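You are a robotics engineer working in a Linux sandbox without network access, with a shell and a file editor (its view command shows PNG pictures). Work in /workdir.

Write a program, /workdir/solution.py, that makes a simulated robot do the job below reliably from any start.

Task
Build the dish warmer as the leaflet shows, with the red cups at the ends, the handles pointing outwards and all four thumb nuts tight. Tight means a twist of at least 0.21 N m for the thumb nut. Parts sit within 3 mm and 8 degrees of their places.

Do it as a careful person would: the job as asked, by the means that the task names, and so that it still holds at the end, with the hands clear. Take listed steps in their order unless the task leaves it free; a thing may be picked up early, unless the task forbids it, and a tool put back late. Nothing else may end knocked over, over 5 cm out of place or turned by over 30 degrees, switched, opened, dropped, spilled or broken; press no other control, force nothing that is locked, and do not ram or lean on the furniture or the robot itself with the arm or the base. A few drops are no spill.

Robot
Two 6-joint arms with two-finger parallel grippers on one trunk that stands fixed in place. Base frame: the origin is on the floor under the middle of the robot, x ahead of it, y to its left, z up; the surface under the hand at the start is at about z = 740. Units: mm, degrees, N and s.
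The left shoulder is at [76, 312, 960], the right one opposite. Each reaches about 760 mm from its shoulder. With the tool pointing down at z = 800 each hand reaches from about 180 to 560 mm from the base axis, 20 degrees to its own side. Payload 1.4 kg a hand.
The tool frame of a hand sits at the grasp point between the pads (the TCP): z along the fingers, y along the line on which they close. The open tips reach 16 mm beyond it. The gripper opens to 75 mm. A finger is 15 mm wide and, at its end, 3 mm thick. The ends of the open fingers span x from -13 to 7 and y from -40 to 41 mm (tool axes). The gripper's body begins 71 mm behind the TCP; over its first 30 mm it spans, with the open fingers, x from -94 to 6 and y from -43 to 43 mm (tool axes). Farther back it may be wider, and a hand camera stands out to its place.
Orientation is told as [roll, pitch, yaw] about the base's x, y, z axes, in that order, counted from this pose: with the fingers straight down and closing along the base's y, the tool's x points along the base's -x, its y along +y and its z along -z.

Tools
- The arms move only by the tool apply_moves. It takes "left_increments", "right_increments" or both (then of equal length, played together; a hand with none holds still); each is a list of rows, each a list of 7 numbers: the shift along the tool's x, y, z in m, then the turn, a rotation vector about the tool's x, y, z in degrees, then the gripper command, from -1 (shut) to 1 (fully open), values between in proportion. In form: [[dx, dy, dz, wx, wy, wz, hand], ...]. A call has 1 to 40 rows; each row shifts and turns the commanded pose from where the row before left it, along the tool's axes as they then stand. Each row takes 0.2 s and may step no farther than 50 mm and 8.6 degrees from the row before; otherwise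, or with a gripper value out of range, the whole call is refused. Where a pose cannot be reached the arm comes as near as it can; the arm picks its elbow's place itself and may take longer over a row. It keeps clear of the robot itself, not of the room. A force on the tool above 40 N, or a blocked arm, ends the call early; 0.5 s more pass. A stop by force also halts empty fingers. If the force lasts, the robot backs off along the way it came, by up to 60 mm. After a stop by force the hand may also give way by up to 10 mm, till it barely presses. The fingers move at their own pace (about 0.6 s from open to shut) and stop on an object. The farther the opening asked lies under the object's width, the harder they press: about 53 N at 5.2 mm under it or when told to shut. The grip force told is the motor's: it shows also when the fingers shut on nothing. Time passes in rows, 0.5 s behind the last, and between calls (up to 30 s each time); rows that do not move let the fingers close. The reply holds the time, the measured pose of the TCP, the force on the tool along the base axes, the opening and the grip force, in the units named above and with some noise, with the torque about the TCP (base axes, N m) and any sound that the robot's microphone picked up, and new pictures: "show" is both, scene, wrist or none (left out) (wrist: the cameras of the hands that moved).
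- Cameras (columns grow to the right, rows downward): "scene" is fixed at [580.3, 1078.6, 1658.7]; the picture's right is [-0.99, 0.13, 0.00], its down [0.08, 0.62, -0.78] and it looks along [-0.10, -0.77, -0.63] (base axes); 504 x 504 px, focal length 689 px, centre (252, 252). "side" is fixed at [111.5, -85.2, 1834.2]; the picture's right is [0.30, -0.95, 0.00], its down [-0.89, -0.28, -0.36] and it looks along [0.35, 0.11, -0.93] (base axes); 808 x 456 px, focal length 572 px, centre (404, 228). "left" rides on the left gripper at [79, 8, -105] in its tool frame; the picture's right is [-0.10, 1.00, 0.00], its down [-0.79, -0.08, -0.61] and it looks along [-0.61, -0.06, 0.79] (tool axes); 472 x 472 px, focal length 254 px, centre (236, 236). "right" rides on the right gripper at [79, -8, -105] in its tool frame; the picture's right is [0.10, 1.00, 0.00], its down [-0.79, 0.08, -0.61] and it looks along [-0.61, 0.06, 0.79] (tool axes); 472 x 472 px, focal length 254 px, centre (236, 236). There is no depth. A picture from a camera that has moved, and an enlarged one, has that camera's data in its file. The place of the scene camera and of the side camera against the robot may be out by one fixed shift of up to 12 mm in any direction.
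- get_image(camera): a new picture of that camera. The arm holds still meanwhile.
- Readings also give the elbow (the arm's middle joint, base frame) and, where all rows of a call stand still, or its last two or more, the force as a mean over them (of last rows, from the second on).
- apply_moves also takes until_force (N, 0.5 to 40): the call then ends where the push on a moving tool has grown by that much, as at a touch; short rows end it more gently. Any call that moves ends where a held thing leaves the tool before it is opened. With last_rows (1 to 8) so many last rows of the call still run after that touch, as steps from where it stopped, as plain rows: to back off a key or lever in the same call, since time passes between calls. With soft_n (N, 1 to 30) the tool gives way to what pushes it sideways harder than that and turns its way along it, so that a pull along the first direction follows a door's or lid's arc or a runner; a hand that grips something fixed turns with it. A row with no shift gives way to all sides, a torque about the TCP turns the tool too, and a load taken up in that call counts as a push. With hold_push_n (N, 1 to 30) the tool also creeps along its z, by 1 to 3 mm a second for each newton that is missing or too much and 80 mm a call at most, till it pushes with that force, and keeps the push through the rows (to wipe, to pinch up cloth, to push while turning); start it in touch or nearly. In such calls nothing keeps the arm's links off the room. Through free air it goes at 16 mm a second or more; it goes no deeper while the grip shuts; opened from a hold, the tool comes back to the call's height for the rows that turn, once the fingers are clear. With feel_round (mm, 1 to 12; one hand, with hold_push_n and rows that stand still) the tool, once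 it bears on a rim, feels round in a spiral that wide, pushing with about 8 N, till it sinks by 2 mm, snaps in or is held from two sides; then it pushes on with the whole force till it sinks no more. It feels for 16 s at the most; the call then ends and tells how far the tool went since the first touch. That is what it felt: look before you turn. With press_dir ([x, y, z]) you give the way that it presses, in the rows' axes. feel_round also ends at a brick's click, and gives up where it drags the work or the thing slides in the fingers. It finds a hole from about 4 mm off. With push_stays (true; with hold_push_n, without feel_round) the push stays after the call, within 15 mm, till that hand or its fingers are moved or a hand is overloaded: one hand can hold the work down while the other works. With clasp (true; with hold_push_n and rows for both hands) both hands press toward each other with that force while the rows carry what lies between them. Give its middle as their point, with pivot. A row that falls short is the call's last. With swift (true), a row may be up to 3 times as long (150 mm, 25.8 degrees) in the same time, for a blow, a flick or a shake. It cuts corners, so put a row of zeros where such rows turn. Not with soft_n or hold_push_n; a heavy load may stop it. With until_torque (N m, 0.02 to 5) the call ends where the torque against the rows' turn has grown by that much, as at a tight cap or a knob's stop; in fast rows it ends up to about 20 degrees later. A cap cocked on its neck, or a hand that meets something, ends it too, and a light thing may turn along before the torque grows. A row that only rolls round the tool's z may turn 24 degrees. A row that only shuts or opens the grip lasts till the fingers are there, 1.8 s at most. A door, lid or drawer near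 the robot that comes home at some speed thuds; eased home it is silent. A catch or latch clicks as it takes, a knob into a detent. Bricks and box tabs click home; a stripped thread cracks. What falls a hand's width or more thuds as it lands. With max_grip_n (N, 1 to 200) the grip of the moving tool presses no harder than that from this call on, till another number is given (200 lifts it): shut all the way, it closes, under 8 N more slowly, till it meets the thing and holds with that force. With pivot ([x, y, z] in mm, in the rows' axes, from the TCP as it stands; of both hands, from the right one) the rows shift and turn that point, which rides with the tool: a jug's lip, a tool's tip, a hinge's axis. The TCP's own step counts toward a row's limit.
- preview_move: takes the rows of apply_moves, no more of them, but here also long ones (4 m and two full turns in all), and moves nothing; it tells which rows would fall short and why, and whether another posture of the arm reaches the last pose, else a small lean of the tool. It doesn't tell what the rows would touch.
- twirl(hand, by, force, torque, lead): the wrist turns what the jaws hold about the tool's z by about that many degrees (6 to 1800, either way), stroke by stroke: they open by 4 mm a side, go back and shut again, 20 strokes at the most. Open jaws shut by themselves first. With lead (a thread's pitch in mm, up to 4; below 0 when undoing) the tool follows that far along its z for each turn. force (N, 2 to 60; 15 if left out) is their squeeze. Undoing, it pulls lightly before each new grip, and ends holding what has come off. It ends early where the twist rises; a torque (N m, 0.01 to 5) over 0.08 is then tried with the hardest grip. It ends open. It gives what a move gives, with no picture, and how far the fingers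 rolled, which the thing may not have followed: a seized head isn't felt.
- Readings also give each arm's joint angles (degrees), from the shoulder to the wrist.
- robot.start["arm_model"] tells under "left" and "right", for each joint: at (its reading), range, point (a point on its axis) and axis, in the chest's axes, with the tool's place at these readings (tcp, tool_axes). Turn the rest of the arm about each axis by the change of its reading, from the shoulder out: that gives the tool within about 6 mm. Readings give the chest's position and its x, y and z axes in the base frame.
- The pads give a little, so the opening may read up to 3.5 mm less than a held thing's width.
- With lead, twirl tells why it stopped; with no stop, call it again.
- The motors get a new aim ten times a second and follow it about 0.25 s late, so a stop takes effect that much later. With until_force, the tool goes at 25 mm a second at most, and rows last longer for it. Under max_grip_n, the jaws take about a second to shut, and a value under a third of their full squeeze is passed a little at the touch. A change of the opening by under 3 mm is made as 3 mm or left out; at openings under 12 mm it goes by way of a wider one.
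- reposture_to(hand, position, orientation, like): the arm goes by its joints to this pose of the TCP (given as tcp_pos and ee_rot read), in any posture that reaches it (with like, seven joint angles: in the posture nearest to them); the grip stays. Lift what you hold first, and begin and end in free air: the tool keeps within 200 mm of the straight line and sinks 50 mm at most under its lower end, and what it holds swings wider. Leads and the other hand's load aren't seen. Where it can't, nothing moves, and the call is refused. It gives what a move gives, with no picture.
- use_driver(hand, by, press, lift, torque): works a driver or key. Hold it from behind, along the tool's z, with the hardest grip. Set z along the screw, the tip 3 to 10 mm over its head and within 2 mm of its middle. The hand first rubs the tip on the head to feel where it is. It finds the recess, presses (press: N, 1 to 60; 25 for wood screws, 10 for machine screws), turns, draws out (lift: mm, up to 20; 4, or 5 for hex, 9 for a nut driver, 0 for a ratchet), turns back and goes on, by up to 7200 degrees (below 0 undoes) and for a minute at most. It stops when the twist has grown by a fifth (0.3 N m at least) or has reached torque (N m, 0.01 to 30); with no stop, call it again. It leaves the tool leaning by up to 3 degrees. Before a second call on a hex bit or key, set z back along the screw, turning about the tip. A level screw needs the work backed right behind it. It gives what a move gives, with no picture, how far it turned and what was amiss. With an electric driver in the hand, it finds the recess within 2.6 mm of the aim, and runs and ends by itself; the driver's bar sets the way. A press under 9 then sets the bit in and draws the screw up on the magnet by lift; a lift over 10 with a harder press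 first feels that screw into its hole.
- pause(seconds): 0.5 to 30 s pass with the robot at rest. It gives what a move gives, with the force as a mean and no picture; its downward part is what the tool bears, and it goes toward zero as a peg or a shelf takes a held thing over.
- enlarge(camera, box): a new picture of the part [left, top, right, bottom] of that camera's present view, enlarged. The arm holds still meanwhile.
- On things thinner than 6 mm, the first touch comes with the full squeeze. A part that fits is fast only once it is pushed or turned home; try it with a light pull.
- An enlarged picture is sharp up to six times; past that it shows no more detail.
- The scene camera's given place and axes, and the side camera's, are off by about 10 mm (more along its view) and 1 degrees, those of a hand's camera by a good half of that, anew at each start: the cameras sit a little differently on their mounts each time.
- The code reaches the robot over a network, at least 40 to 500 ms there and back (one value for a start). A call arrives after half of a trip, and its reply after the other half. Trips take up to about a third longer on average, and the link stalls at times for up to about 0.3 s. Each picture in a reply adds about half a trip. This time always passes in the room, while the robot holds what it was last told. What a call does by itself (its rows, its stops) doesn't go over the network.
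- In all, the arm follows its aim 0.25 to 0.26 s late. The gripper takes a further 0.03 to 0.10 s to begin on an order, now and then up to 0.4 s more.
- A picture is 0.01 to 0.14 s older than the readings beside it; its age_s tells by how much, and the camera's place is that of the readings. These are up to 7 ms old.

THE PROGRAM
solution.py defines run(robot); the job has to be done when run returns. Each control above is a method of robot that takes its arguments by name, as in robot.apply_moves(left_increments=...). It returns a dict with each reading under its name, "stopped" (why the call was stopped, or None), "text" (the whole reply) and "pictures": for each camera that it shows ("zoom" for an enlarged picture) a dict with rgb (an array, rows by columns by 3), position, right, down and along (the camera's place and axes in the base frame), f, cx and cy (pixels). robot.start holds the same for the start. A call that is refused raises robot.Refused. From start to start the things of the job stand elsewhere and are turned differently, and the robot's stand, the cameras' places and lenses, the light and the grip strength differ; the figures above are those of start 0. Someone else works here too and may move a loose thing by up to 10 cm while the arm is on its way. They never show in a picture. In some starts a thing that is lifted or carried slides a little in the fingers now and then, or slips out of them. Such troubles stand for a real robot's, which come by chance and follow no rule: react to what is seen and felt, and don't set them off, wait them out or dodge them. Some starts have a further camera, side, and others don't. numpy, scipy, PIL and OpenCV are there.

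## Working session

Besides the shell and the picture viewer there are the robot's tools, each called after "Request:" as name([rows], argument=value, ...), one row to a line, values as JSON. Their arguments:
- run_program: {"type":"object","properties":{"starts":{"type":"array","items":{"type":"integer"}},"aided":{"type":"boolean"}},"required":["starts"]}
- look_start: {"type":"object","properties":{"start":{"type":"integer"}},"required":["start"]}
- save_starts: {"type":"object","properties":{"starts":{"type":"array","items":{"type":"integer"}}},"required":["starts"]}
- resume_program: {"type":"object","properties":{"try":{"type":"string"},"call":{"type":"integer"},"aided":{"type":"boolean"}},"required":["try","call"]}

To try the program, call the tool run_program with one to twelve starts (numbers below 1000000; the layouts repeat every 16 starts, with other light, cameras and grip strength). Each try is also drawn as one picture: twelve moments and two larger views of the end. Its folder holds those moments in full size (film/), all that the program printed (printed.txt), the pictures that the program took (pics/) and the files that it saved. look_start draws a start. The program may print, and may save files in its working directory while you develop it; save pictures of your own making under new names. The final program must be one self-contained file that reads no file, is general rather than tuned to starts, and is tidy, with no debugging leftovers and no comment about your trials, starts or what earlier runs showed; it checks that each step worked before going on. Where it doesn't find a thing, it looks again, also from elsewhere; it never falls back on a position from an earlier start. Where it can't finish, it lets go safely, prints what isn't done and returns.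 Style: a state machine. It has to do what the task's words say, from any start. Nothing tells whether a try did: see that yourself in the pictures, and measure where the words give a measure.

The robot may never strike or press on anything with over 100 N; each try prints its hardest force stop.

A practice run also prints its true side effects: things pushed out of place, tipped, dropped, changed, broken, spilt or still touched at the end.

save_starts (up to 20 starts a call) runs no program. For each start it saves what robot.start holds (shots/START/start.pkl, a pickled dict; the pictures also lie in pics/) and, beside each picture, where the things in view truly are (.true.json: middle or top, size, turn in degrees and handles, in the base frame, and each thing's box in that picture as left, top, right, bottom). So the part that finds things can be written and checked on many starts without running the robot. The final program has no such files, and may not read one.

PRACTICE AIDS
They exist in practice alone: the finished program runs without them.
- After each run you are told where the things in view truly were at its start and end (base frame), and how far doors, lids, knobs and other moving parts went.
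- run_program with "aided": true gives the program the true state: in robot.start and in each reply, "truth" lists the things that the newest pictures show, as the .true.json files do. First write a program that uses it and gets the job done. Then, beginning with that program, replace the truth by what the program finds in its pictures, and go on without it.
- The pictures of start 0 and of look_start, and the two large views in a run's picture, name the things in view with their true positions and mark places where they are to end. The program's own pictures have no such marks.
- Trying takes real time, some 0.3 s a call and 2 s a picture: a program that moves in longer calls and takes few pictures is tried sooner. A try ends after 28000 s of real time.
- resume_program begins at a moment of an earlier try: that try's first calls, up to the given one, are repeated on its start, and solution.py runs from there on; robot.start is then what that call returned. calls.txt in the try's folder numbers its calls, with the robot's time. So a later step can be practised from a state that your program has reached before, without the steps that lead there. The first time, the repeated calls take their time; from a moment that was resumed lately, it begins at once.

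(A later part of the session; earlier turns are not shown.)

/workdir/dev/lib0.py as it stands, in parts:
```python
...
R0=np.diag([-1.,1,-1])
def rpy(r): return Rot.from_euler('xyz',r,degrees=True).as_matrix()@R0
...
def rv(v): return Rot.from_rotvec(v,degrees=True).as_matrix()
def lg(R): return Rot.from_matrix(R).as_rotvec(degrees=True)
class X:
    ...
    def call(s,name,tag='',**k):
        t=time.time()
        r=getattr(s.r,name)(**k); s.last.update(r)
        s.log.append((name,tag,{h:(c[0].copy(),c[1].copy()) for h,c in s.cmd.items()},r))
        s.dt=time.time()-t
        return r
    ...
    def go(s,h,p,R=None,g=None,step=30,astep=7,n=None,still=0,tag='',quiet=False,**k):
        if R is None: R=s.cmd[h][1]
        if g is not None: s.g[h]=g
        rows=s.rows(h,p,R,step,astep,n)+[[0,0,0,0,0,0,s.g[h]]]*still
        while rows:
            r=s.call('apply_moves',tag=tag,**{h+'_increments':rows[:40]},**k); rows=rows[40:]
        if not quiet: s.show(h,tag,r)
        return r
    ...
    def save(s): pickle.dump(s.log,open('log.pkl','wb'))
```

```bash
cd /workdir && cat > dev/kin0.py <<'E'
import numpy as np
from scipy.spatial.transform import Rotation as Rot
J=[0,1,3,4,5,6]
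def rod(a,t):
    c,s=np.cos(t),np.sin(t); x,y,z=a; C=1-c
    return np.array([[c+x*x*C,x*y*C-z*s,x*z*C+y*s],[y*x*C+z*s,c+y*y*C,y*z*C-x*s],[z*x*C-y*s,z*y*C+x*s,c+z*z*C]])
class Kin:
    def __init__(s,m):
        s.q0=np.array(m['at'])[J]; s.rng=np.array(m['range'])[J]; s.pt=np.array(m['point'])[J]+[0,0,960]
        s.ax=np.array(m['axis'])[J]; s.ax/=np.linalg.norm(s.ax,axis=1)[:,None]
        s.p0=np.array(m['tcp'])+[0,0,960]; s.R0=Rot.from_matrix(np.array(m['tool_axes']).T).as_matrix()
    def fk(s,q,jac=False):
        R=np.eye(3); t=np.zeros(3); A=[];P=[]
        for i in range(6):
            A.append(R@s.ax[i]); P.append(R@s.pt[i]+t)
            Ri=rod(s.ax[i],np.radians(q[i]-s.q0[i]))
            t=t+R@(s.pt[i]-Ri@s.pt[i]); R=R@Ri
        p=R@s.p0+t
        if not jac: return p,R@s.R0
        A=np.array(A);P=np.array(P)
        return p,R@s.R0,np.vstack([np.cross(A,p-P).T*np.pi/180,A.T])
    def ik(s,p,R,q,it=30,margin=0.):
        q=np.array(q,float); W=np.array([1,1,1,3,3,3.])
        for _ in range(it):
            pc,Rc,Jm=s.fk(q,True)
            e=np.r_[p-pc,Rot.from_matrix(R@Rc.T).as_rotvec(degrees=True)]*W
            if e@e<1e-5: break
            Jm=Jm*W[:,None]
            d=np.linalg.solve(Jm.T@Jm+0.02*np.eye(6),Jm.T@e)
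            d*=min(1,25/np.abs(d).max())
            q=np.clip(q+d,s.rng[:,0]+margin,s.rng[:,1]-margin)
        return q,np.sqrt(e@e)
E
cat > /tmp/a.py <<'E'
import sys,pickle; sys.path.insert(0,'dev')
from lib0 import *; from kin0 import *
np.set_printoptions(precision=2,suppress=True,linewidth=160)
L=pickle.load(open('runs/003_start0/log.pkl','rb'))
K=Kin(L[0][3]['arm_model']['left'])
E=[]
for n,tag,cmd,r in L[1:]:
    if n!='apply_moves': continue
    q=np.array(r['left_joint angles'])[J]
    p,R=K.fk(q); E.append(np.r_[p-r['left_tcp_pos'],lg(R@rpy(r['left_ee_rot']).T)])
    qm,_=K.ik(np.array(r['left_tcp_pos']),rpy(r['left_ee_rot']),q)
    qc,_=K.ik(*cmd['left'],q)
    if tag[:2]!='ax' or len(E)%4==0: print(f'{tag:8s}',qm,qc-qm)
print(np.mean(E,0),np.std(E,0))
# reach study
for z in (760,850):
  for tilt in (0,10,20,30,40,50):
    out=[]
    for yaw in (0,60,90,110):
        best=0;q=K.q0
        for r in range(300,760,5):
            R=rpy([0,0,0]); R=rv([0,-tilt,0])@rv([0,0,yaw])@R
            q,e=K.ik(np.array([60+r,300,z]),R,q,margin=3)
            if e<0.5: best=r
        out.append(best)
    print(z,tilt,out)
E
python3 /tmp/a.py
```

```text
still    [-37.6    4.95  95.63  80.18  90.31 -36.7 ] [-0.03 -0.    0.   -0.    0.   -0.03]
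go       [  8.38  15.71 104.96  60.37  89.47   6.67] [ 0.14  1.06 -1.26 -0.84  0.52  1.85]
still    [  8.41  15.69 105.    60.05  89.5    7.5 ] [ 0.11  1.08 -1.3  -0.52  0.5   1.01]
still    [  8.42  15.75 104.92  60.07  89.5    7.51] [ 0.1   1.02 -1.22 -0.54  0.5   1.  ]
ax0 2    [  8.28  17.15 102.83  60.15  89.48   7.57] [ 0.05  1.27 -1.33 -0.07  0.52  0.75]
ax0 -2   [  8.41  17.53 102.04  60.16  89.53   7.6 ] [ 0.01  0.06  0.57 -0.36  0.47  0.81]
ax0 -2   [  8.42  17.4  103.96  59.98  89.51   7.61] [ 0.2  -1.45  0.8  -0.7   0.48  1.  ]
ax0 2    [  8.51  16.29 105.56  59.6   89.5    7.71] [ 0.21 -1.16  0.27 -0.57  0.5   1.01]
ax0 2    [  8.43  16.32 104.94  59.48  89.49   7.73] [ 0.09  0.45 -1.25  0.05  0.5   0.79]
ax1 2    [  7.66  16.24 104.88  59.52  89.51   7.55] [-0.48  0.3  -0.89 -0.06  0.49 -0.38]
ax1 -2   [  7.75  16.35 104.71  59.57  89.51   7.64] [ 0.1   0.3  -0.86 -0.08  0.49  0.2 ]
ax1 -2   [  8.75  16.33 104.69  59.61  89.5    8.04] [ 0.44  0.57 -1.17 -0.04  0.49  1.14]
ax1 2    [  9.84  16.36 104.63  59.53  89.51   9.23] [ 0.02  0.67 -1.28  0.08  0.49  0.62]
ax1 2    [  8.99  16.33 104.56  59.54  89.52   9.09] [-0.47  0.45 -0.87 -0.01  0.47 -0.57]
ax2 2    [  8.98  16.38 103.6   60.35  89.54   9.08] [-0.46 -0.08 -1.17  0.92  0.46 -0.56]
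ax2 -2   [  8.93  16.42 103.24  60.67  89.54   9.03] [-0.41  0.11 -0.17 -0.27  0.46 -0.51]
ax2 -2   [  8.93  16.44 103.51  59.57  89.57   9.03] [-0.41  0.58  0.8  -0.91  0.43 -0.51]
ax2 2    [  8.88  16.38 104.59  58.14  89.53   9.08] [-0.36  0.91  0.32 -0.35  0.47 -0.56]
ax2 2    [  8.89  16.4  104.49  58.63  89.57   9.08] [-0.37  0.37 -0.79  0.9   0.43 -0.57]
yaw30    [  5.57  16.33 105.21  58.83  89.64  33.57] [-0.69 -1.3   0.76  0.18  0.36  1.31]
yaw60    [  2.61  13.06 109.39  58.82  89.58  59.89] [-0.43 -1.57  1.   -0.71  0.41  2.28]
yaw0     [  8.16  15.53 105.07  58.72  89.62  10.65] [ 0.36  1.25 -1.38  0.81  0.38 -2.14]
yaw-60   [ 15.42  15.47 106.53  58.82  89.53 -41.79] [ 0.36 -1.52  0.8  -0.11  0.47 -2.44]
yaw-100  [ 17.87   9.6  113.48  58.35  89.52 -79.44] [ 0.43 -1.24  0.63 -0.83  0.47 -2.27]
yaw-30   [ 12.9   15.49 105.04  58.75  89.63 -19.8 ] [-0.51  0.9  -0.84  0.66  0.37  2.18]
pic      [24.29 33.18 83.92 61.36 89.41 -7.02] [ 0.18  1.38 -1.62  1.78  0.59  1.48]
[-0.03  0.06  0.05  0.01 -0.    0.  ] [0.24 0.18 0.23 0.04 0.07 0.06]
760 0 [490, 510, 530, 545]
760 10 [530, 550, 575, 590]
760 20 [575, 595, 615, 630]
760 30 [615, 635, 655, 665]
760 40 [655, 670, 685, 700]
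760 50 [690, 700, 715, 725]
850 0 [470, 490, 510, 530]
850 10 [515, 535, 560, 575]
850 20 [560, 580, 600, 615]
850 30 [600, 625, 645, 660]
850 40 [645, 665, 680, 695]
850 50 [685, 700, 715, 725]
```

```bash
cd /workdir && cat > /tmp/a.py <<'E'
import sys,pickle; sys.path.insert(0,'dev')
from lib0 import *; from kin0 import *
np.set_printoptions(precision=3,suppress=True,linewidth=160)
for st in (0,17,34,51):
    L=pickle.load(open(f'runs/003_start{st}/log.pkl','rb'))
    K=Kin(L[0][3]['arm_model']['left'])
    D=[];T=[];tags=[]
    for n,tag,cmd,r in L[1:]:
        if n!='apply_moves' or tag[:2]!='ax': continue
        q=np.array(r['left_joint angles'])[J]
        qc,_=K.ik(*cmd['left'],q)
        p,R,Jm=K.fk(q,True)
        tau=Jm[:3].T@np.array(r['left_contact_force'])*180/np.pi/1000+Jm[3:].T@np.array(r['left_wrist_torque'])
        D.append(qc-q);T.append(tau)
    D=np.array(D);T=np.array(T)
    out=[]
    for j in range(6):
        a=np.polyfit(np.radians(D[:,j]),T[:,j],1); out.append((round(a[0],1),round(a[1],2),round(np.std(T[:,j]-np.polyval(a,np.radians(D[:,j]))),2)))
    print(st,[tuple(map(float,o)) for o in out]); print('  ',D.min(0),D.max(0))
E
python3 /tmp/a.py
cat dev/lib0.py dev/kin0.py > solution.py; cat >> solution.py <<'E'
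def goq(x,K,h,p,R,tag='',g=None,**k):
    q0,_=K[h].ik(*x.cmd[h],np.array(x.last[h+'_joint angles'])[J])
    q1,e=K[h].ik(np.array(p,float),R,q0,margin=2)
    if e>1: return None
    if g is not None: x.g[h]=g
    n=int(np.abs(q1-q0).max()/6)+1
    rows=[]
    for i in range(1,n+1): rows+=x.rows(h,*K[h].fk(q0+(q1-q0)*i/n),step=45,astep=8)
    rows+=[[0,0,0,0,0,0,x.g[h]]]*2
    while len(rows)>40:
        x.call('apply_moves',tag=tag,**{h+'_increments':rows[:40]}); rows=rows[40:]
    return x.call('apply_moves',tag=tag,**{h+'_increments':rows},**k)
def proj(p,P):
    d=np.array(P)-p['position']; z=d@p['along']
    return np.array([p['cx']+p['f']*(d@p['right'])/z,p['cy']+p['f']*(d@p['down'])/z])
def zoom(x,cam,P,half,tag):
    p=x.r.start['pictures'][cam]; u,v=proj(p,P); s=half*p['f']/np.linalg.norm(P-p['position'])
    H,W=p['rgb'].shape[:2]
    x.call('enlarge',tag=tag,camera=cam,box=[max(0,int(u-s)),max(0,int(v-s)),min(W,int(u+s)),min(H,int(v+s))])
def run(robot):
    x=X(robot); K={h:Kin(robot.start['arm_model'][h]) for h in('left','right')}
    T=robot.start['truth']; b=[t for t in T if t['name']=='warmer base'][0]; B=np.array(b['centre']); B[2]=750
    a=np.radians(b['yaw']); u=np.array([np.cos(a),np.sin(a),0])
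    goq(x,K,'right',[250,-480,980],rpy([0,0,0]))
    for cam in robot.start['pictures']:
        if cam in('scene','side'):
            zoom(x,cam,B,200,cam+'_base')
            for s in(-1,1): zoom(x,cam,B+u*s*110+[0,0,30],100,cam+'_end')
            for t in T:
                if t['name'] in('top grid',): zoom(x,cam,np.array(t['centre']),180,cam+'_grid')
            zoom(x,cam,np.array([540,B[1]-330,750]),200,cam+'_R'); zoom(x,cam,np.array([540,B[1]+300,750]),220,cam+'_L')
    rng=np.random.default_rng(1)
    for h,sg in(('left',1),('right',-1)):
        for g in(1,0.3,-0.4,-1):
            x.go(h,x.cmd[h][0],g=g,still=4,tag='fingers',quiet=True,show='wrist')
            x.call('enlarge',tag='fingers',camera=h,box=[136,160,336,360])
        n=0
        while n<22:
            yaw=-sg*rng.uniform(-30,100); tilt=rng.uniform(-25,25); z=rng.uniform(880,960)
            R=rv([0,0,yaw])@rv([0,-tilt,0])@rv([rng.uniform(-10,10),0,0])@R0
            along=R@np.array([-0.5,0,0.86]); 
            cam=B+rng.uniform(-50,50,3)*[1,1,0]-along*(z+100-750)/-along[2]
            p=cam-R@np.array([79,0,-105])
            if p[2]<885 or p[0]<200: continue
            if goq(x,K,h,p,R,tag='look',g=1,show='wrist') is not None: n+=1
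        goq(x,K,h,[270,sg*460,990],rpy([0,0,0]))
    x.save()
E
```

```text
0 [(-33.0, -0.01, 0.14), (17.2, 0.17, 0.51), (-96.9, -0.18, 0.44), (53.3, 0.53, 0.72), (148.6, -1.24, 0.11), (-8.5, 0.02, 0.04)]
   [-0.665 -1.559 -1.356 -0.904  0.398 -0.769] [0.49  1.308 0.901 1.009 0.498 1.085]
17 [(-38.1, 0.05, 0.15), (17.5, 0.21, 0.47), (-99.6, 0.31, 0.5), (49.5, 0.83, 0.75), (-19560.9, 35.92, 0.2), (-9.7, -0.01, 0.04)]
   [-0.579 -1.658 -1.148 -1.17   0.105 -0.781] [0.705 0.927 1.152 0.614 0.105 0.804]
34 [(-34.5, -0.05, 0.15), (17.9, 0.26, 0.54), (-104.4, 0.47, 0.42), (55.8, 0.86, 0.76), (121.7, -0.87, 0.13), (-8.3, -0.03, 0.04)]
   [-0.688 -1.889 -1.081 -1.09   0.299 -1.073] [0.412 1.102 1.267 0.838 0.399 0.782]
51 [(-38.4, 0.04, 0.17), (20.8, 0.29, 0.53), (-102.5, 0.28, 0.42), (54.3, 0.77, 0.81), (-339960.5, 1781.2, 0.12), (-8.9, -0.01, 0.04)]
   [-0.455 -1.659 -1.329 -1.133  0.3   -0.776] [0.413 0.914 1.22  0.916 0.3   0.712]
```

Request:
run_program(starts=[0,3,12,9], aided=true)

```text
start 0: the program ran to its end; ended at 165 s after 75 calls; force stops 0; side effects: none; picture: runs/004_start0/film.png
truly, at the start (base frame, mm): warmer base middle [407.0, 44.0, 792.0], turned -9.0 degrees; top grid middle [653.0, 0.0, 746.0], turned -90.0 degrees; candle cup middle [464.0, 370.0, 758.0], turned -90.0 degrees; tea light middle [536.0, 440.0, 756.0], turned -90.0 degrees; candle cup middle [464.0, 440.0, 758.0], turned -90.0 degrees; tea light middle [569.0, 370.0, 756.0], turned -145.0 degrees; candle cup middle [415.0, 232.0, 754.0], turned -157.0 degrees; tea light middle [574.0, 285.0, 756.0], turned 91.0 degrees; candle cup middle [386.0, 304.0, 750.0], turned -173.0 degrees; tea light middle [536.0, 230.0, 756.0], turned -90.0 degrees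; china pillar middle [584.0, 468.0, 775.0], turned -62.0 degrees; china pillar middle [663.0, 387.0, 749.0], turned -93.0 degrees; china pillar middle [644.0, 345.0, 767.0], turned 155.0 degrees; china pillar middle [656.0, 210.0, 749.0], turned -88.0 degrees; wooden handle middle [547.0, -238.0, 756.0], turned -88.0 degrees; wooden handle middle [561.0, -345.0, 756.0], turned 73.0 degrees
truly, at the end (base frame, mm): warmer base middle [407.0, 44.0, 792.0], turned -9.0 degrees; top grid middle [653.0, 0.0, 746.0], turned -90.0 degrees; candle cup middle [464.0, 370.0, 758.0], turned -90.0 degrees; tea light middle [536.0, 440.0, 756.0], turned -90.0 degrees; candle cup middle [464.0, 440.0, 758.0], turned -90.0 degrees; tea light middle [569.0, 370.0, 756.0], turned -145.0 degrees; candle cup middle [415.0, 232.0, 754.0], turned -157.0 degrees; tea light middle [574.0, 285.0, 756.0], turned 91.0 degrees; candle cup middle [386.0, 304.0, 750.0], turned -173.0 degrees; tea light middle [536.0, 230.0, 756.0], turned -90.0 degrees; china pillar middle [584.0, 468.0, 775.0], turned -62.0 degrees; china pillar middle [663.0, 387.0, 749.0], turned -93.0 degrees; china pillar middle [644.0, 345.0, 767.0], turned 155.0 degrees; china pillar middle [656.0, 210.0, 749.0], turned -88.0 degrees; wooden handle middle [547.0, -238.0, 756.0], turned -88.0 degrees; wooden handle middle [561.0, -345.0, 756.0], turned 73.0 degrees

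start 3: the program ran to its end; ended at 179 s after 75 calls; force stops 0; side effects: none; picture: runs/004_start3/film.png
truly, at the start (base frame, mm): warmer base middle [462.0, 48.0, 792.0], turned -106.0 degrees; top grid middle [656.0, 68.0, 746.0], turned -88.0 degrees; candle cup middle [363.0, 343.0, 750.0], turned 104.0 degrees; tea light middle [527.0, 522.0, 756.0], turned -84.0 degrees; candle cup middle [464.0, 490.0, 758.0], turned -90.0 degrees; tea light middle [536.0, 420.0, 756.0], turned -90.0 degrees; candle cup middle [436.0, 285.0, 758.0], turned -88.0 degrees; tea light middle [536.0, 350.0, 756.0], turned -90.0 degrees; candle cup middle [464.0, 350.0, 758.0], turned -90.0 degrees; tea light middle [644.0, 370.0, 748.0], turned 81.0 degrees; china pillar middle [632.0, 532.0, 767.0], turned 92.0 degrees; china pillar middle [602.0, 455.0, 775.0], turned 103.0 degrees; china pillar middle [642.0, 281.0, 767.0], turned 85.0 degrees; china pillar middle [596.0, 374.0, 775.0], turned 115.0 degrees; wooden handle middle [558.0, -185.0, 756.0], turned -90.0 degrees; wooden handle middle [558.0, -278.0, 756.0], turned -90.0 degrees
truly, at the end (base frame, mm): warmer base middle [462.0, 48.0, 792.0], turned -106.0 degrees; top grid middle [656.0, 68.0, 746.0], turned -88.0 degrees; candle cup middle [363.0, 343.0, 750.0], turned 104.0 degrees; tea light middle [527.0, 522.0, 756.0], turned -84.0 degrees; candle cup middle [464.0, 490.0, 758.0], turned -90.0 degrees; tea light middle [536.0, 420.0, 756.0], turned -90.0 degrees; candle cup middle [436.0, 285.0, 758.0], turned -88.0 degrees; tea light middle [536.0, 350.0, 756.0], turned -90.0 degrees; candle cup middle [464.0, 350.0, 758.0], turned -90.0 degrees; tea light middle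 [644.0, 370.0, 748.0], turned 81.0 degrees; china pillar middle [632.0, 532.0, 767.0], turned 92.0 degrees; china pillar middle [602.0, 455.0, 775.0], turned 103.0 degrees; china pillar middle [642.0, 281.0, 767.0], turned 85.0 degrees; china pillar middle [596.0, 374.0, 775.0], turned 115.0 degrees; wooden handle middle [558.0, -185.0, 756.0], turned -90.0 degrees; wooden handle middle [558.0, -278.0, 756.0], turned -90.0 degrees

start 12: the program ran to its end; ended at 172 s after 75 calls; force stops 0; side effects: none; picture: runs/004_start12/film.png
truly, at the start (base frame, mm): warmer base middle [404.0, 38.0, 792.0], turned -17.0 degrees; top grid middle [653.0, 50.0, 746.0], turned -90.0 degrees; candle cup middle [373.0, 428.0, 750.0], turned -101.0 degrees; tea light middle [575.0, 529.0, 755.0], turned 180.0 degrees; candle cup middle [470.0, 535.0, 756.0], turned -97.0 degrees; tea light middle [536.0, 420.0, 756.0], turned -90.0 degrees; candle cup middle [395.0, 324.0, 750.0], turned 162.0 degrees; tea light middle [537.0, 318.0, 756.0], turned 40.0 degrees; candle cup middle [464.0, 350.0, 758.0], turned -90.0 degrees; tea light middle [736.0, 375.0, 748.0], turned -117.0 degrees; china pillar middle [582.0, 477.0, 775.0], turned -29.0 degrees; china pillar middle [593.0, 420.0, 775.0], turned -90.0 degrees; china pillar middle [639.0, 269.0, 767.0], turned -132.0 degrees; china pillar middle [554.0, 232.0, 767.0], turned 7.0 degrees; wooden handle middle [558.0, -186.0, 756.0], turned -90.0 degrees; wooden handle middle [558.0, -279.0, 756.0], turned -90.0 degrees
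truly, at the end (base frame, mm): warmer base middle [404.0, 38.0, 792.0], turned -17.0 degrees; top grid middle [653.0, 50.0, 746.0], turned -90.0 degrees; candle cup middle [373.0, 428.0, 750.0], turned -101.0 degrees; tea light middle [575.0, 529.0, 755.0], turned 180.0 degrees; candle cup middle [470.0, 535.0, 756.0], turned -97.0 degrees; tea light middle [536.0, 420.0, 756.0], turned -90.0 degrees; candle cup middle [395.0, 324.0, 750.0], turned 162.0 degrees; tea light middle [537.0, 318.0, 756.0], turned 40.0 degrees; candle cup middle [464.0, 350.0, 758.0], turned -90.0 degrees; tea light middle [736.0, 375.0, 748.0], turned -117.0 degrees; china pillar middle [582.0, 477.0, 775.0], turned -29.0 degrees; china pillar middle [593.0, 420.0, 775.0], turned -90.0 degrees; china pillar middle [639.0, 269.0, 767.0], turned -132.0 degrees; china pillar middle [554.0, 232.0, 767.0], turned 7.0 degrees; wooden handle middle [558.0, -186.0, 756.0], turned -90.0 degrees; wooden handle middle [558.0, -279.0, 756.0], turned -90.0 degrees

start 9: the program ran to its end; ended at 167 s after 75 calls; force stops 0; side effects: none; picture: runs/004_start9/film.png
truly, at the start (base frame, mm): warmer base middle [494.0, -43.0, 792.0], turned -93.0 degrees; top grid middle [659.0, -46.0, 746.0], turned -89.0 degrees; candle cup middle [365.0, 229.0, 750.0], turned 76.0 degrees; tea light middle [631.0, 346.0, 754.0], turned -8.0 degrees; candle cup middle [479.0, 412.0, 758.0], turned -123.0 degrees; tea light middle [536.0, 320.0, 756.0], turned -90.0 degrees; candle cup middle [449.0, 182.0, 758.0], turned 154.0 degrees; tea light middle [642.0, 286.0, 748.0], turned 71.0 degrees; candle cup middle [464.0, 250.0, 758.0], turned -90.0 degrees; tea light middle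 [561.0, 197.0, 756.0], turned -126.0 degrees; china pillar middle [585.0, 421.0, 775.0], turned -65.0 degrees; china pillar middle [580.0, 371.0, 775.0], turned -13.0 degrees; china pillar middle [643.0, 199.0, 767.0], turned -122.0 degrees; china pillar middle [541.0, 251.0, 775.0], turned 62.0 degrees; wooden handle middle [578.0, -280.0, 756.0], turned 70.0 degrees; wooden handle middle [558.0, -378.0, 756.0], turned -90.0 degrees
truly, at the end (base frame, mm): warmer base middle [494.0, -43.0, 792.0], turned -93.0 degrees; top grid middle [659.0, -46.0, 746.0], turned -89.0 degrees; candle cup middle [365.0, 229.0, 750.0], turned 76.0 degrees; tea light middle [631.0, 346.0, 754.0], turned -8.0 degrees; candle cup middle [479.0, 412.0, 758.0], turned -123.0 degrees; tea light middle [536.0, 320.0, 756.0], turned -90.0 degrees; candle cup middle [449.0, 182.0, 758.0], turned 154.0 degrees; tea light middle [642.0, 286.0, 748.0], turned 71.0 degrees; candle cup middle [464.0, 250.0, 758.0], turned -90.0 degrees; tea light middle [561.0, 197.0, 756.0], turned -126.0 degrees; china pillar middle [585.0, 421.0, 775.0], turned -65.0 degrees; china pillar middle [580.0, 371.0, 775.0], turned -13.0 degrees; china pillar middle [643.0, 199.0, 767.0], turned -122.0 degrees; china pillar middle [541.0, 251.0, 775.0], turned 62.0 degrees; wooden handle middle [578.0, -280.0, 756.0], turned 70.0 degrees; wooden handle middle [558.0, -378.0, 756.0], turned -90.0 degrees
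```

```bash
cd /workdir && cat > dev/util.py <<'E'
import pickle, numpy as np, cv2
from PIL import Image
np.set_printoptions(precision=2,suppress=True,linewidth=170)
def montage(ims,cols,path='/tmp/v.png',scale=1.,labels=None):
    H=max(i.shape[0] for i in ims); W=max(i.shape[1] for i in ims)
    rows=(len(ims)+cols-1)//cols
    M=np.zeros((rows*H,cols*W,3),np.uint8)
    for k,i in enumerate(ims):
        if i.ndim==2: i=np.dstack([i]*3)
        i=np.ascontiguousarray(np.clip(i,0,255).astype(np.uint8))
        if labels is not None: cv2.putText(i,str(labels[k]),(4,18),0,0.55,(0,255,255),2 if scale<0.8 else 1)
        M[k//cols*H:k//cols*H+i.shape[0],k%cols*W:k%cols*W+i.shape[1]]=i
    if scale!=1: M=cv2.resize(M,None,fx=scale,fy=scale,interpolation=cv2.INTER_AREA if scale<1 else cv2.INTER_CUBIC)
    Image.fromarray(M).save(path)
def pics(run,tag):
    L=pickle.load(open(run+'/log.pkl','rb'))
    return [(c,p,r) for n,t,cmd,r in L if t==tag for c,p in r['pictures'].items()]
E
cat > /tmp/a.py <<'E'
import sys; sys.path.insert(0,'dev')
from util import *
P=pics('runs/004_start0','fingers')
montage([p['rgb'] for c,p,r in P[:8]],4,'/tmp/v.png',0.8,[r.get('left_grip_width') for c,p,r in P[:8]])
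P=pics('runs/004_start0','look')
montage([p['rgb'] for c,p,r in P[::4][:8]],4,'/tmp/w.png',0.8)
E
python3 /tmp/a.py
```

```text
(no output)
```

View /tmp/v.png

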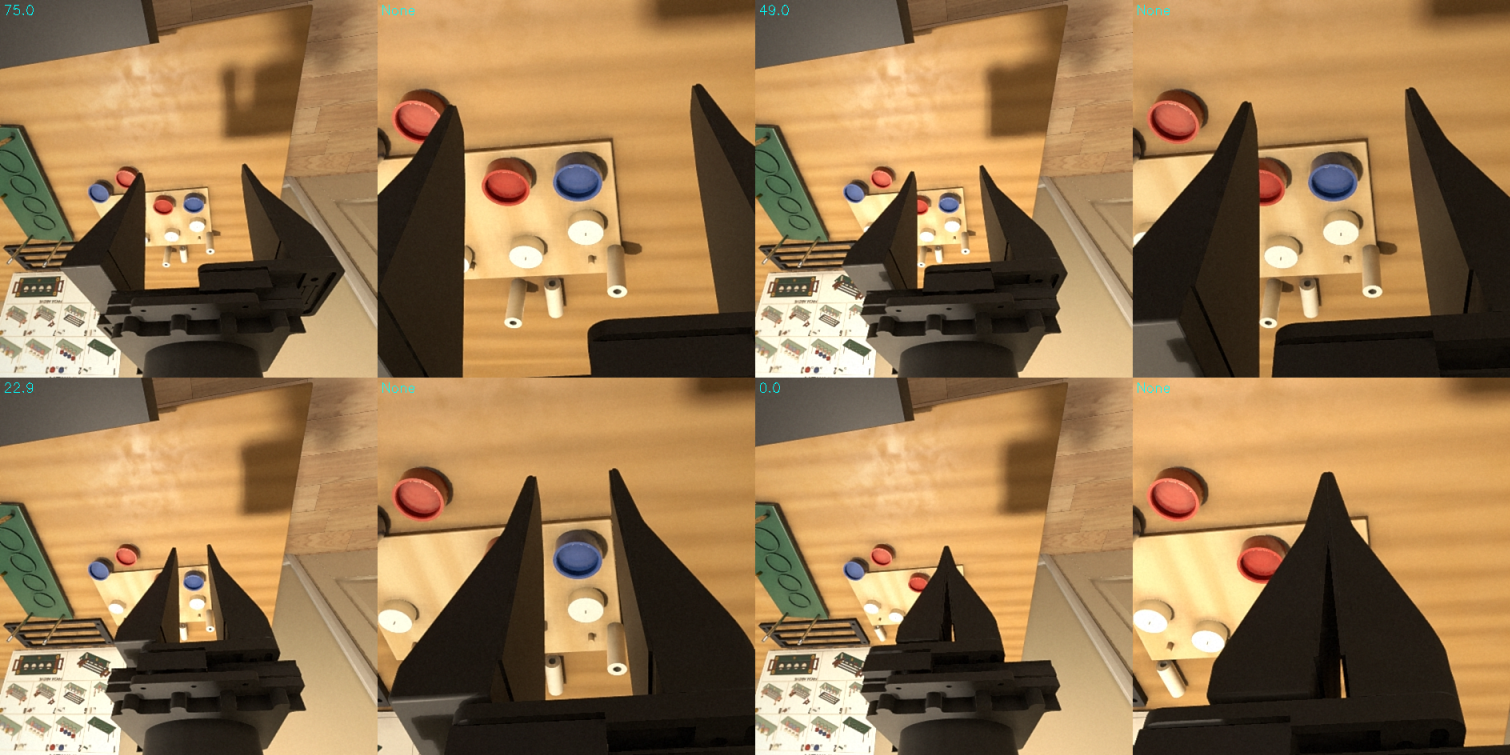

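View /tmp/w.png

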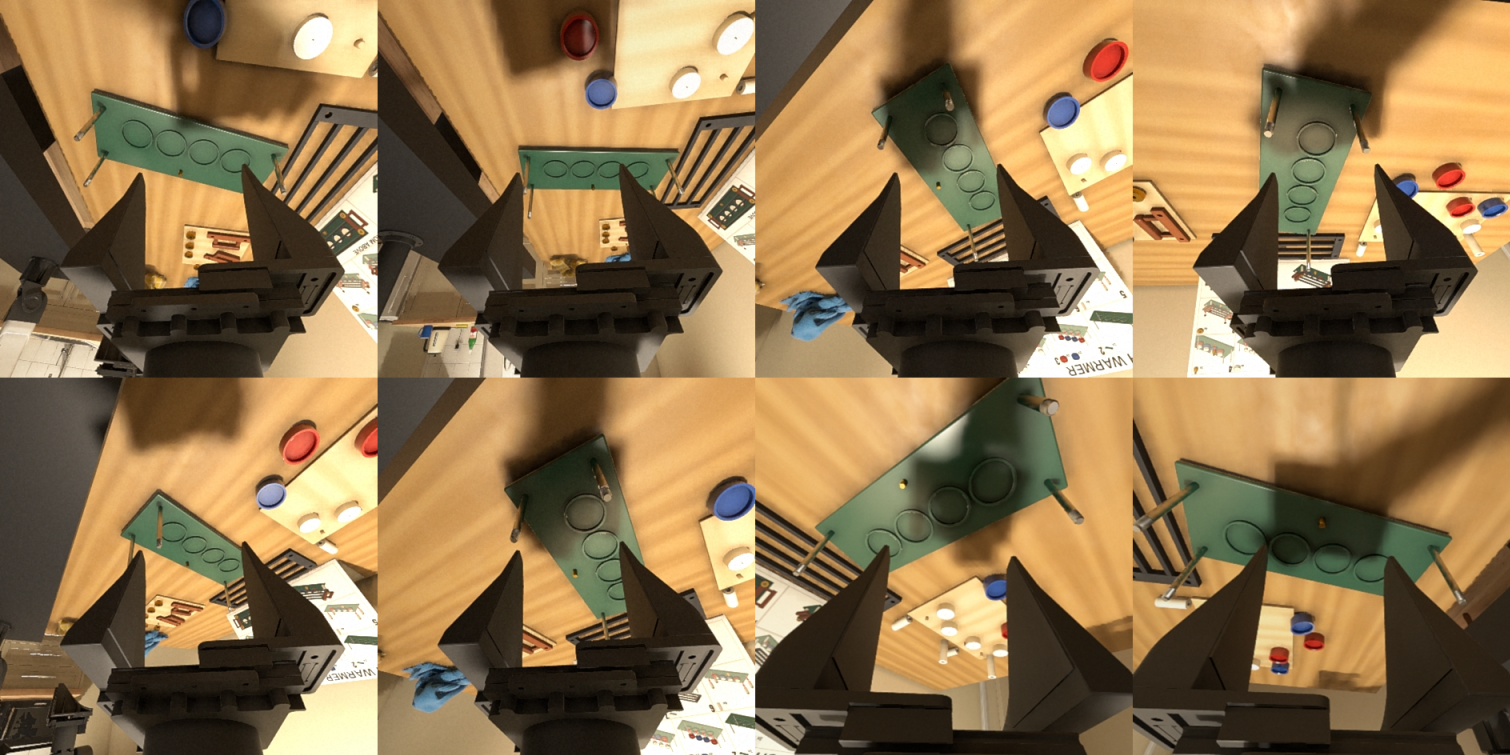

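```bash
cd /workdir && cat > /tmp/a.py <<'E'
import sys; sys.path.insert(0,'dev')
from util import *
P=pics('runs/004_start0','scene_end')+pics('runs/004_start3','scene_end')
montage([p['rgb'] for c,p,r in P],2,'/tmp/v.png',1.4)
for c,p,r in P: print({k:v for k,v in p.items() if k!='rgb'})
E
python3 /tmp/a.py
```

```text
{'position': array([ 580.3, 1078.6, 1658.7]), 'right': array([-0.99,  0.13,  0.  ]), 'down': array([ 0.08,  0.62, -0.78]), 'along': array([-0.1 , -0.77, -0.63]), 'f': 3438.4, 'cx': -114.8, 'cy': 179.6, 'age_s': 0.032}
{'position': array([ 580.3, 1078.6, 1658.7]), 'right': array([-0.99,  0.13,  0.  ]), 'down': array([ 0.08,  0.62, -0.78]), 'along': array([-0.1 , -0.77, -0.63]), 'f': 3438.4, 'cx': 439.1, 'cy': 187.1, 'age_s': 0.026}
{'position': array([ 577.2, -692.1, 1531.7]), 'right': array([0.99, 0.13, 0.  ]), 'down': array([ 0.09, -0.71, -0.7 ]), 'along': array([-0.09,  0.69, -0.72]), 'f': 2857.1, 'cx': 189.7, 'cy': 462.5, 'age_s': 0.119}
{'position': array([ 577.2, -692.1, 1531.7]), 'right': array([0.99, 0.13, 0.  ]), 'down': array([ 0.09, -0.71, -0.7 ]), 'along': array([-0.09,  0.69, -0.72]), 'f': 2503.6, 'cx': 410.5, 'cy': 98.7, 'age_s': 0.072}
```

View /tmp/v.png

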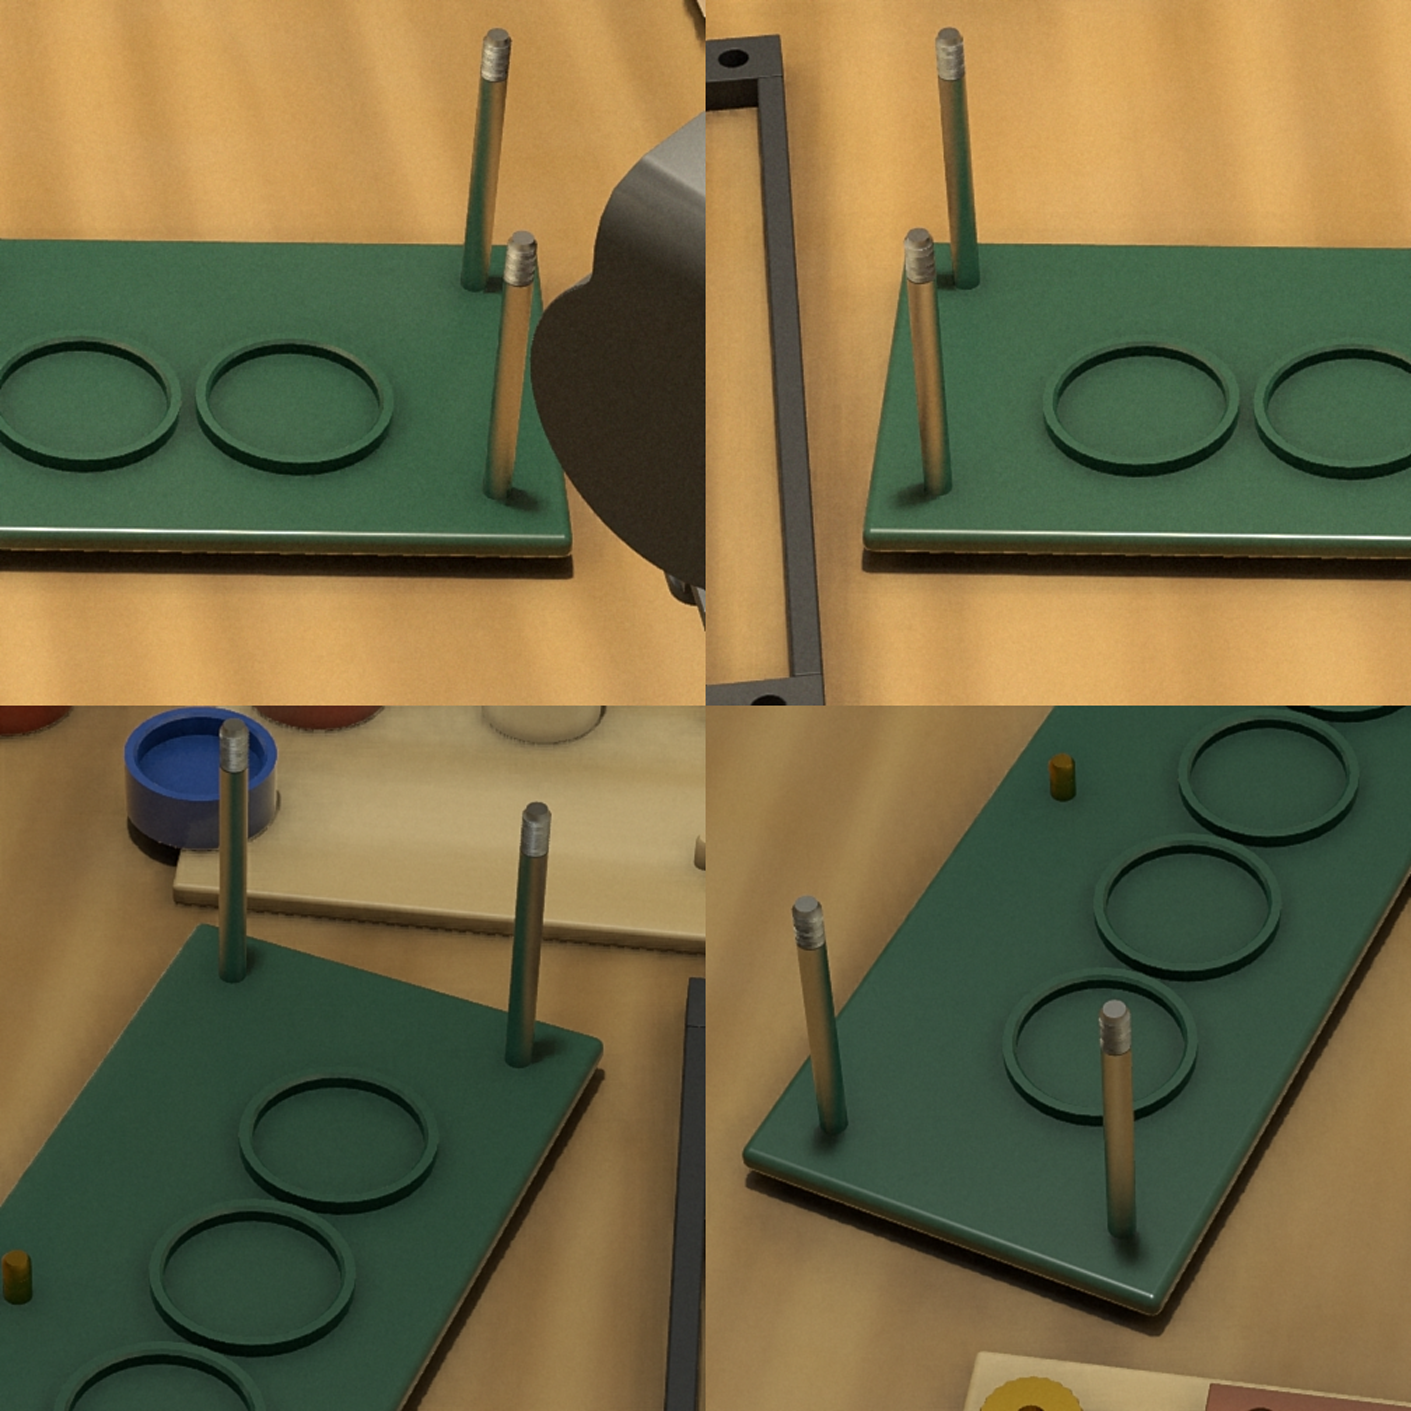

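```bash
cd /workdir && cat > dev/geo.py <<'E'
"""Offline geometry measurement: free-form edge fit by scipy least squares."""
import numpy as np, cv2
from scipy.optimize import least_squares
from scipy.spatial.transform import Rotation as Rot
def rv(v): return Rot.from_rotvec(v,degrees=True).as_matrix()
def lg(R): return Rot.from_matrix(R).as_rotvec(degrees=True)
class V:
    def __init__(s,p,blur=0.7):
        s.rgb=p['rgb']; s.im=cv2.GaussianBlur(np.sqrt(p['rgb'].astype('f')+4)*16,(0,0),blur)
        s.C=np.array(p['position'],float); s.R=Rot.from_matrix(np.array([p['right'],p['down'],p['along']]).T).as_matrix()
        s.f=p['f']; s.c=np.array([p['cx'],p['cy']])-0.5
    def proj(s,P,C=None,R=None):
        d=(P-(s.C if C is None else C))@(s.R if R is None else R)
        return s.c+s.f*d[...,:2]/d[...,2:]
    def samp(s,uv):
        return cv2.remap(s.im,uv[...,0].astype('f'),uv[...,1].astype('f'),cv2.INTER_LINEAR,borderMode=cv2.BORDER_REPLICATE)
    def prof(s,uv,n,L,st=0.5):
        t=n[:,::-1]*[1,-1]; k=np.arange(-L-st,L+st*1.5,st)
        a=sum(s.samp(uv[:,None]+k[None,:,None]*n[:,None]+j*t[:,None]) for j in(-1,0,1))/3
        return k[1:-1],np.linalg.norm(a[:,2:]-a[:,:-2],axis=2)/(2*st)
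    def meas(s,uv,n,L):
        k,g=s.prof(uv,n,L)
        pk=np.zeros_like(g); m=(g[:,1:-1]>=g[:,2:])&(g[:,1:-1]>g[:,:-2]); pk[:,1:-1]=m*g[:,1:-1]
        i=np.argmax(np.sqrt(pk)*np.exp(-(k/L)**2),1); i=np.clip(i,1,len(k)-2); r=np.arange(len(i))
        a,b,c=g[r,i-1],g[r,i],g[r,i+1]
        d=k[i]+0.5*np.clip(0.5*(a-c)/np.minimum(a-2*b+c,-1e-6),-.5,.5)
        H,W=s.im.shape[:2]
        ok=(pk[r,i]>2.5)&(uv.min(1)>L+1)&(uv[:,0]<W-L-1)&(uv[:,1]<H-L-1)
        return d,ok
def circ(c,r,n=40,a0=0,a1=360):
    a=np.radians(np.linspace(a0,a1,n,endpoint=False))
    return np.array(c)+r*np.c_[np.cos(a),np.sin(a),0*a],np.c_[-np.sin(a),np.cos(a),0*a]
def line(a,b,n=20):
    a=np.array(a,float);b=np.array(b,float); t=(np.arange(n)+.5)/n
    return a+t[:,None]*(b-a),np.tile((b-a)/np.linalg.norm(b-a),(n,1))
def tube(PT,r,eye,side):
    P,T=PT; n=np.cross(T,P-eye); n/=np.linalg.norm(n,axis=1)[:,None]
    if np.ndim(side): n*=np.sign(n@side)[:,None]
    else: n*=side
    return P+r*n,T
def cat(L): return np.vstack([l[0] for l in L]),np.vstack([l[1] for l in L])
def normals(v,P,T,C=None,R=None):
    uv=v.proj(P,C,R); t=v.proj(P+0.05*T,C,R)-uv; t/=np.linalg.norm(t,axis=1)[:,None]
    return uv,t[:,::-1]*[1,-1]
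def draw(v,uv,ok=None,s=1):
    im=cv2.resize(v.rgb,None,fx=s,fy=s,interpolation=cv2.INTER_CUBIC)
    for k,p in enumerate(uv):
        if np.abs(p).max()<3000: cv2.circle(im,(int((p[0]+.5)*s*8-4),int((p[1]+.5)*s*8-4)),7,(255,0,255) if ok is None or ok[k] else (0,255,255),-1,cv2.LINE_AA,3)
    return im
G0=dict(zt=10.,rx=145.,ry=45.,rr=4.,ri=25.,ro=28.,rh=4.,pitch=61.,oy=12.,py=-44.,pr=3.5,ph=13.,rnd=2.,tr=2.8,L=165.,W=65.)
def base_model(g,eye):
    L=[]; zt=g['zt']
    for k in(-1.5,-.5,.5,1.5):
        for r in(g['ri'],g['ro']): L.append(circ([k*g['pitch'],g['oy'],zt+g['rh']],r,30))
    for sx in(-1,1):
        for sy in(-1,1):
            x,y=sx*g['rx'],sy*g['ry']
            for s in(-1,1): L.append(tube(line([x,y,zt+3],[x,y,100],10),g['rr'],eye,s))
            L.append(circ([x,y,105],g['tr'],10))
    for s in(-1,1): L.append(tube(line([0,g['py'],zt+1],[0,g['py'],zt+g['ph']-2],4),g['pr'],eye,s))
    r=g['rnd']; a,b=g['L']-r,g['W']-r; z=zt-r
    for s in(-1,1):
        L.append(tube(line([-a,s*b,z],[a,s*b,z],30),r,eye,np.array([0,s,1.])))
        L.append(tube(line([s*a,-b,z],[s*a,b,z],14),r,eye,np.array([s,0,1.])))
    P,T=cat(L); use=np.ones(len(P),bool); n=len(P)-88
    for s in(-1,1):
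        use[n:n+30]=eye[1]*s<g['W']; use[n+30:n+44]=eye[0]*s<g['L']; n+=44
    return P,T,use
def fit(items,x0,Ls,prior=None,scale=0.5):
    """items: list of (view, fn(x)->(P,T,use,C,R))"""
    x=np.array(x0,float)
    for L in Ls:
        M=[]
        for v,fn in items:
            P,T,use,C,R=fn(x); uv,n=normals(v,P,T,C,R); d,ok=v.meas(uv,n,L); ok&=use
            M.append((uv+d[:,None]*n,n,ok))
        def res(x):
            o=[]
            for (v,fn),(m,n,ok) in zip(items,M):
                P,T,use,C,R=fn(x); o.append(((v.proj(P,C,R)-m)*n).sum(1)[ok])
            if prior is not None: o.append(prior(x))
            return np.concatenate(o)
        s=least_squares(res,x,loss='cauchy',f_scale=max(scale,L/6),max_nfev=12); x=s.x
    return x,s
def shift_search(v,P,T,use,C,R,rng=40,rolls=(0,),cap=8):
    gx=cv2.Sobel(v.im,-1,1,0)/8; gy=cv2.Sobel(v.im,-1,0,1)/8
    Jxx,Jxy,Jyy=[(a*b).sum(2) for a,b in((gx,gx),(gx,gy),(gy,gy))]
    m=Jxx+Jyy+cap**2; A=cv2.GaussianBlur(np.dstack([(Jxx-Jyy)/m,2*Jxy/m]),(0,0),1.3)
    A=cv2.copyMakeBorder(A,rng,rng,rng,rng,cv2.BORDER_CONSTANT); best=(-1e9,)
    H,W=v.im.shape[:2]
    for ro in rolls:
        R1=R@rv([0,0,ro]); uv,n=normals(v,P[use],T[use],C,R1); S=np.zeros((2*rng+1,2*rng+1))
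        for (u,w),(a,b) in zip(np.round(uv).astype(int),n):
            if 0<=u<W and 0<=w<H: S+=A[w:w+2*rng+1,u:u+2*rng+1]@np.array([a*a-b*b,2*a*b],'f')
        j,i=np.unravel_index(S.argmax(),S.shape)
        if S[j,i]>best[0]: best=(S[j,i],R1@rv(np.degrees([(j-rng)/v.f,-(i-rng)/v.f,0])))
    return best[1]
E
cat > /tmp/a.py <<'E'
import sys; sys.path.insert(0,'dev')
from util import *; from geo import *
import json
g=dict(G0); ims=[]
st=0
L=pickle.load(open(f'runs/004_start{st}/log.pkl','rb')); b=L[0][3]['truth'][0]
t=np.array(b['centre'])*[1,1,0]+[0,0,740]; Rb=rv([0,0,b['yaw']])
for tag in('scene_base','side_base'):
    v=V(pics(f'runs/004_start{st}',tag)[0][1]); C=(v.C-t)@Rb; R=Rb.T@v.R
    P,T,use=base_model(g,C); R=shift_search(v,P,T,use,C,R,70,np.arange(-2,2.1,1))
    ims.append(draw(v,v.proj(P,C,R),use,1.5))
montage(ims,2)
E
python3 /tmp/a.py
```

```text
(no output)
```

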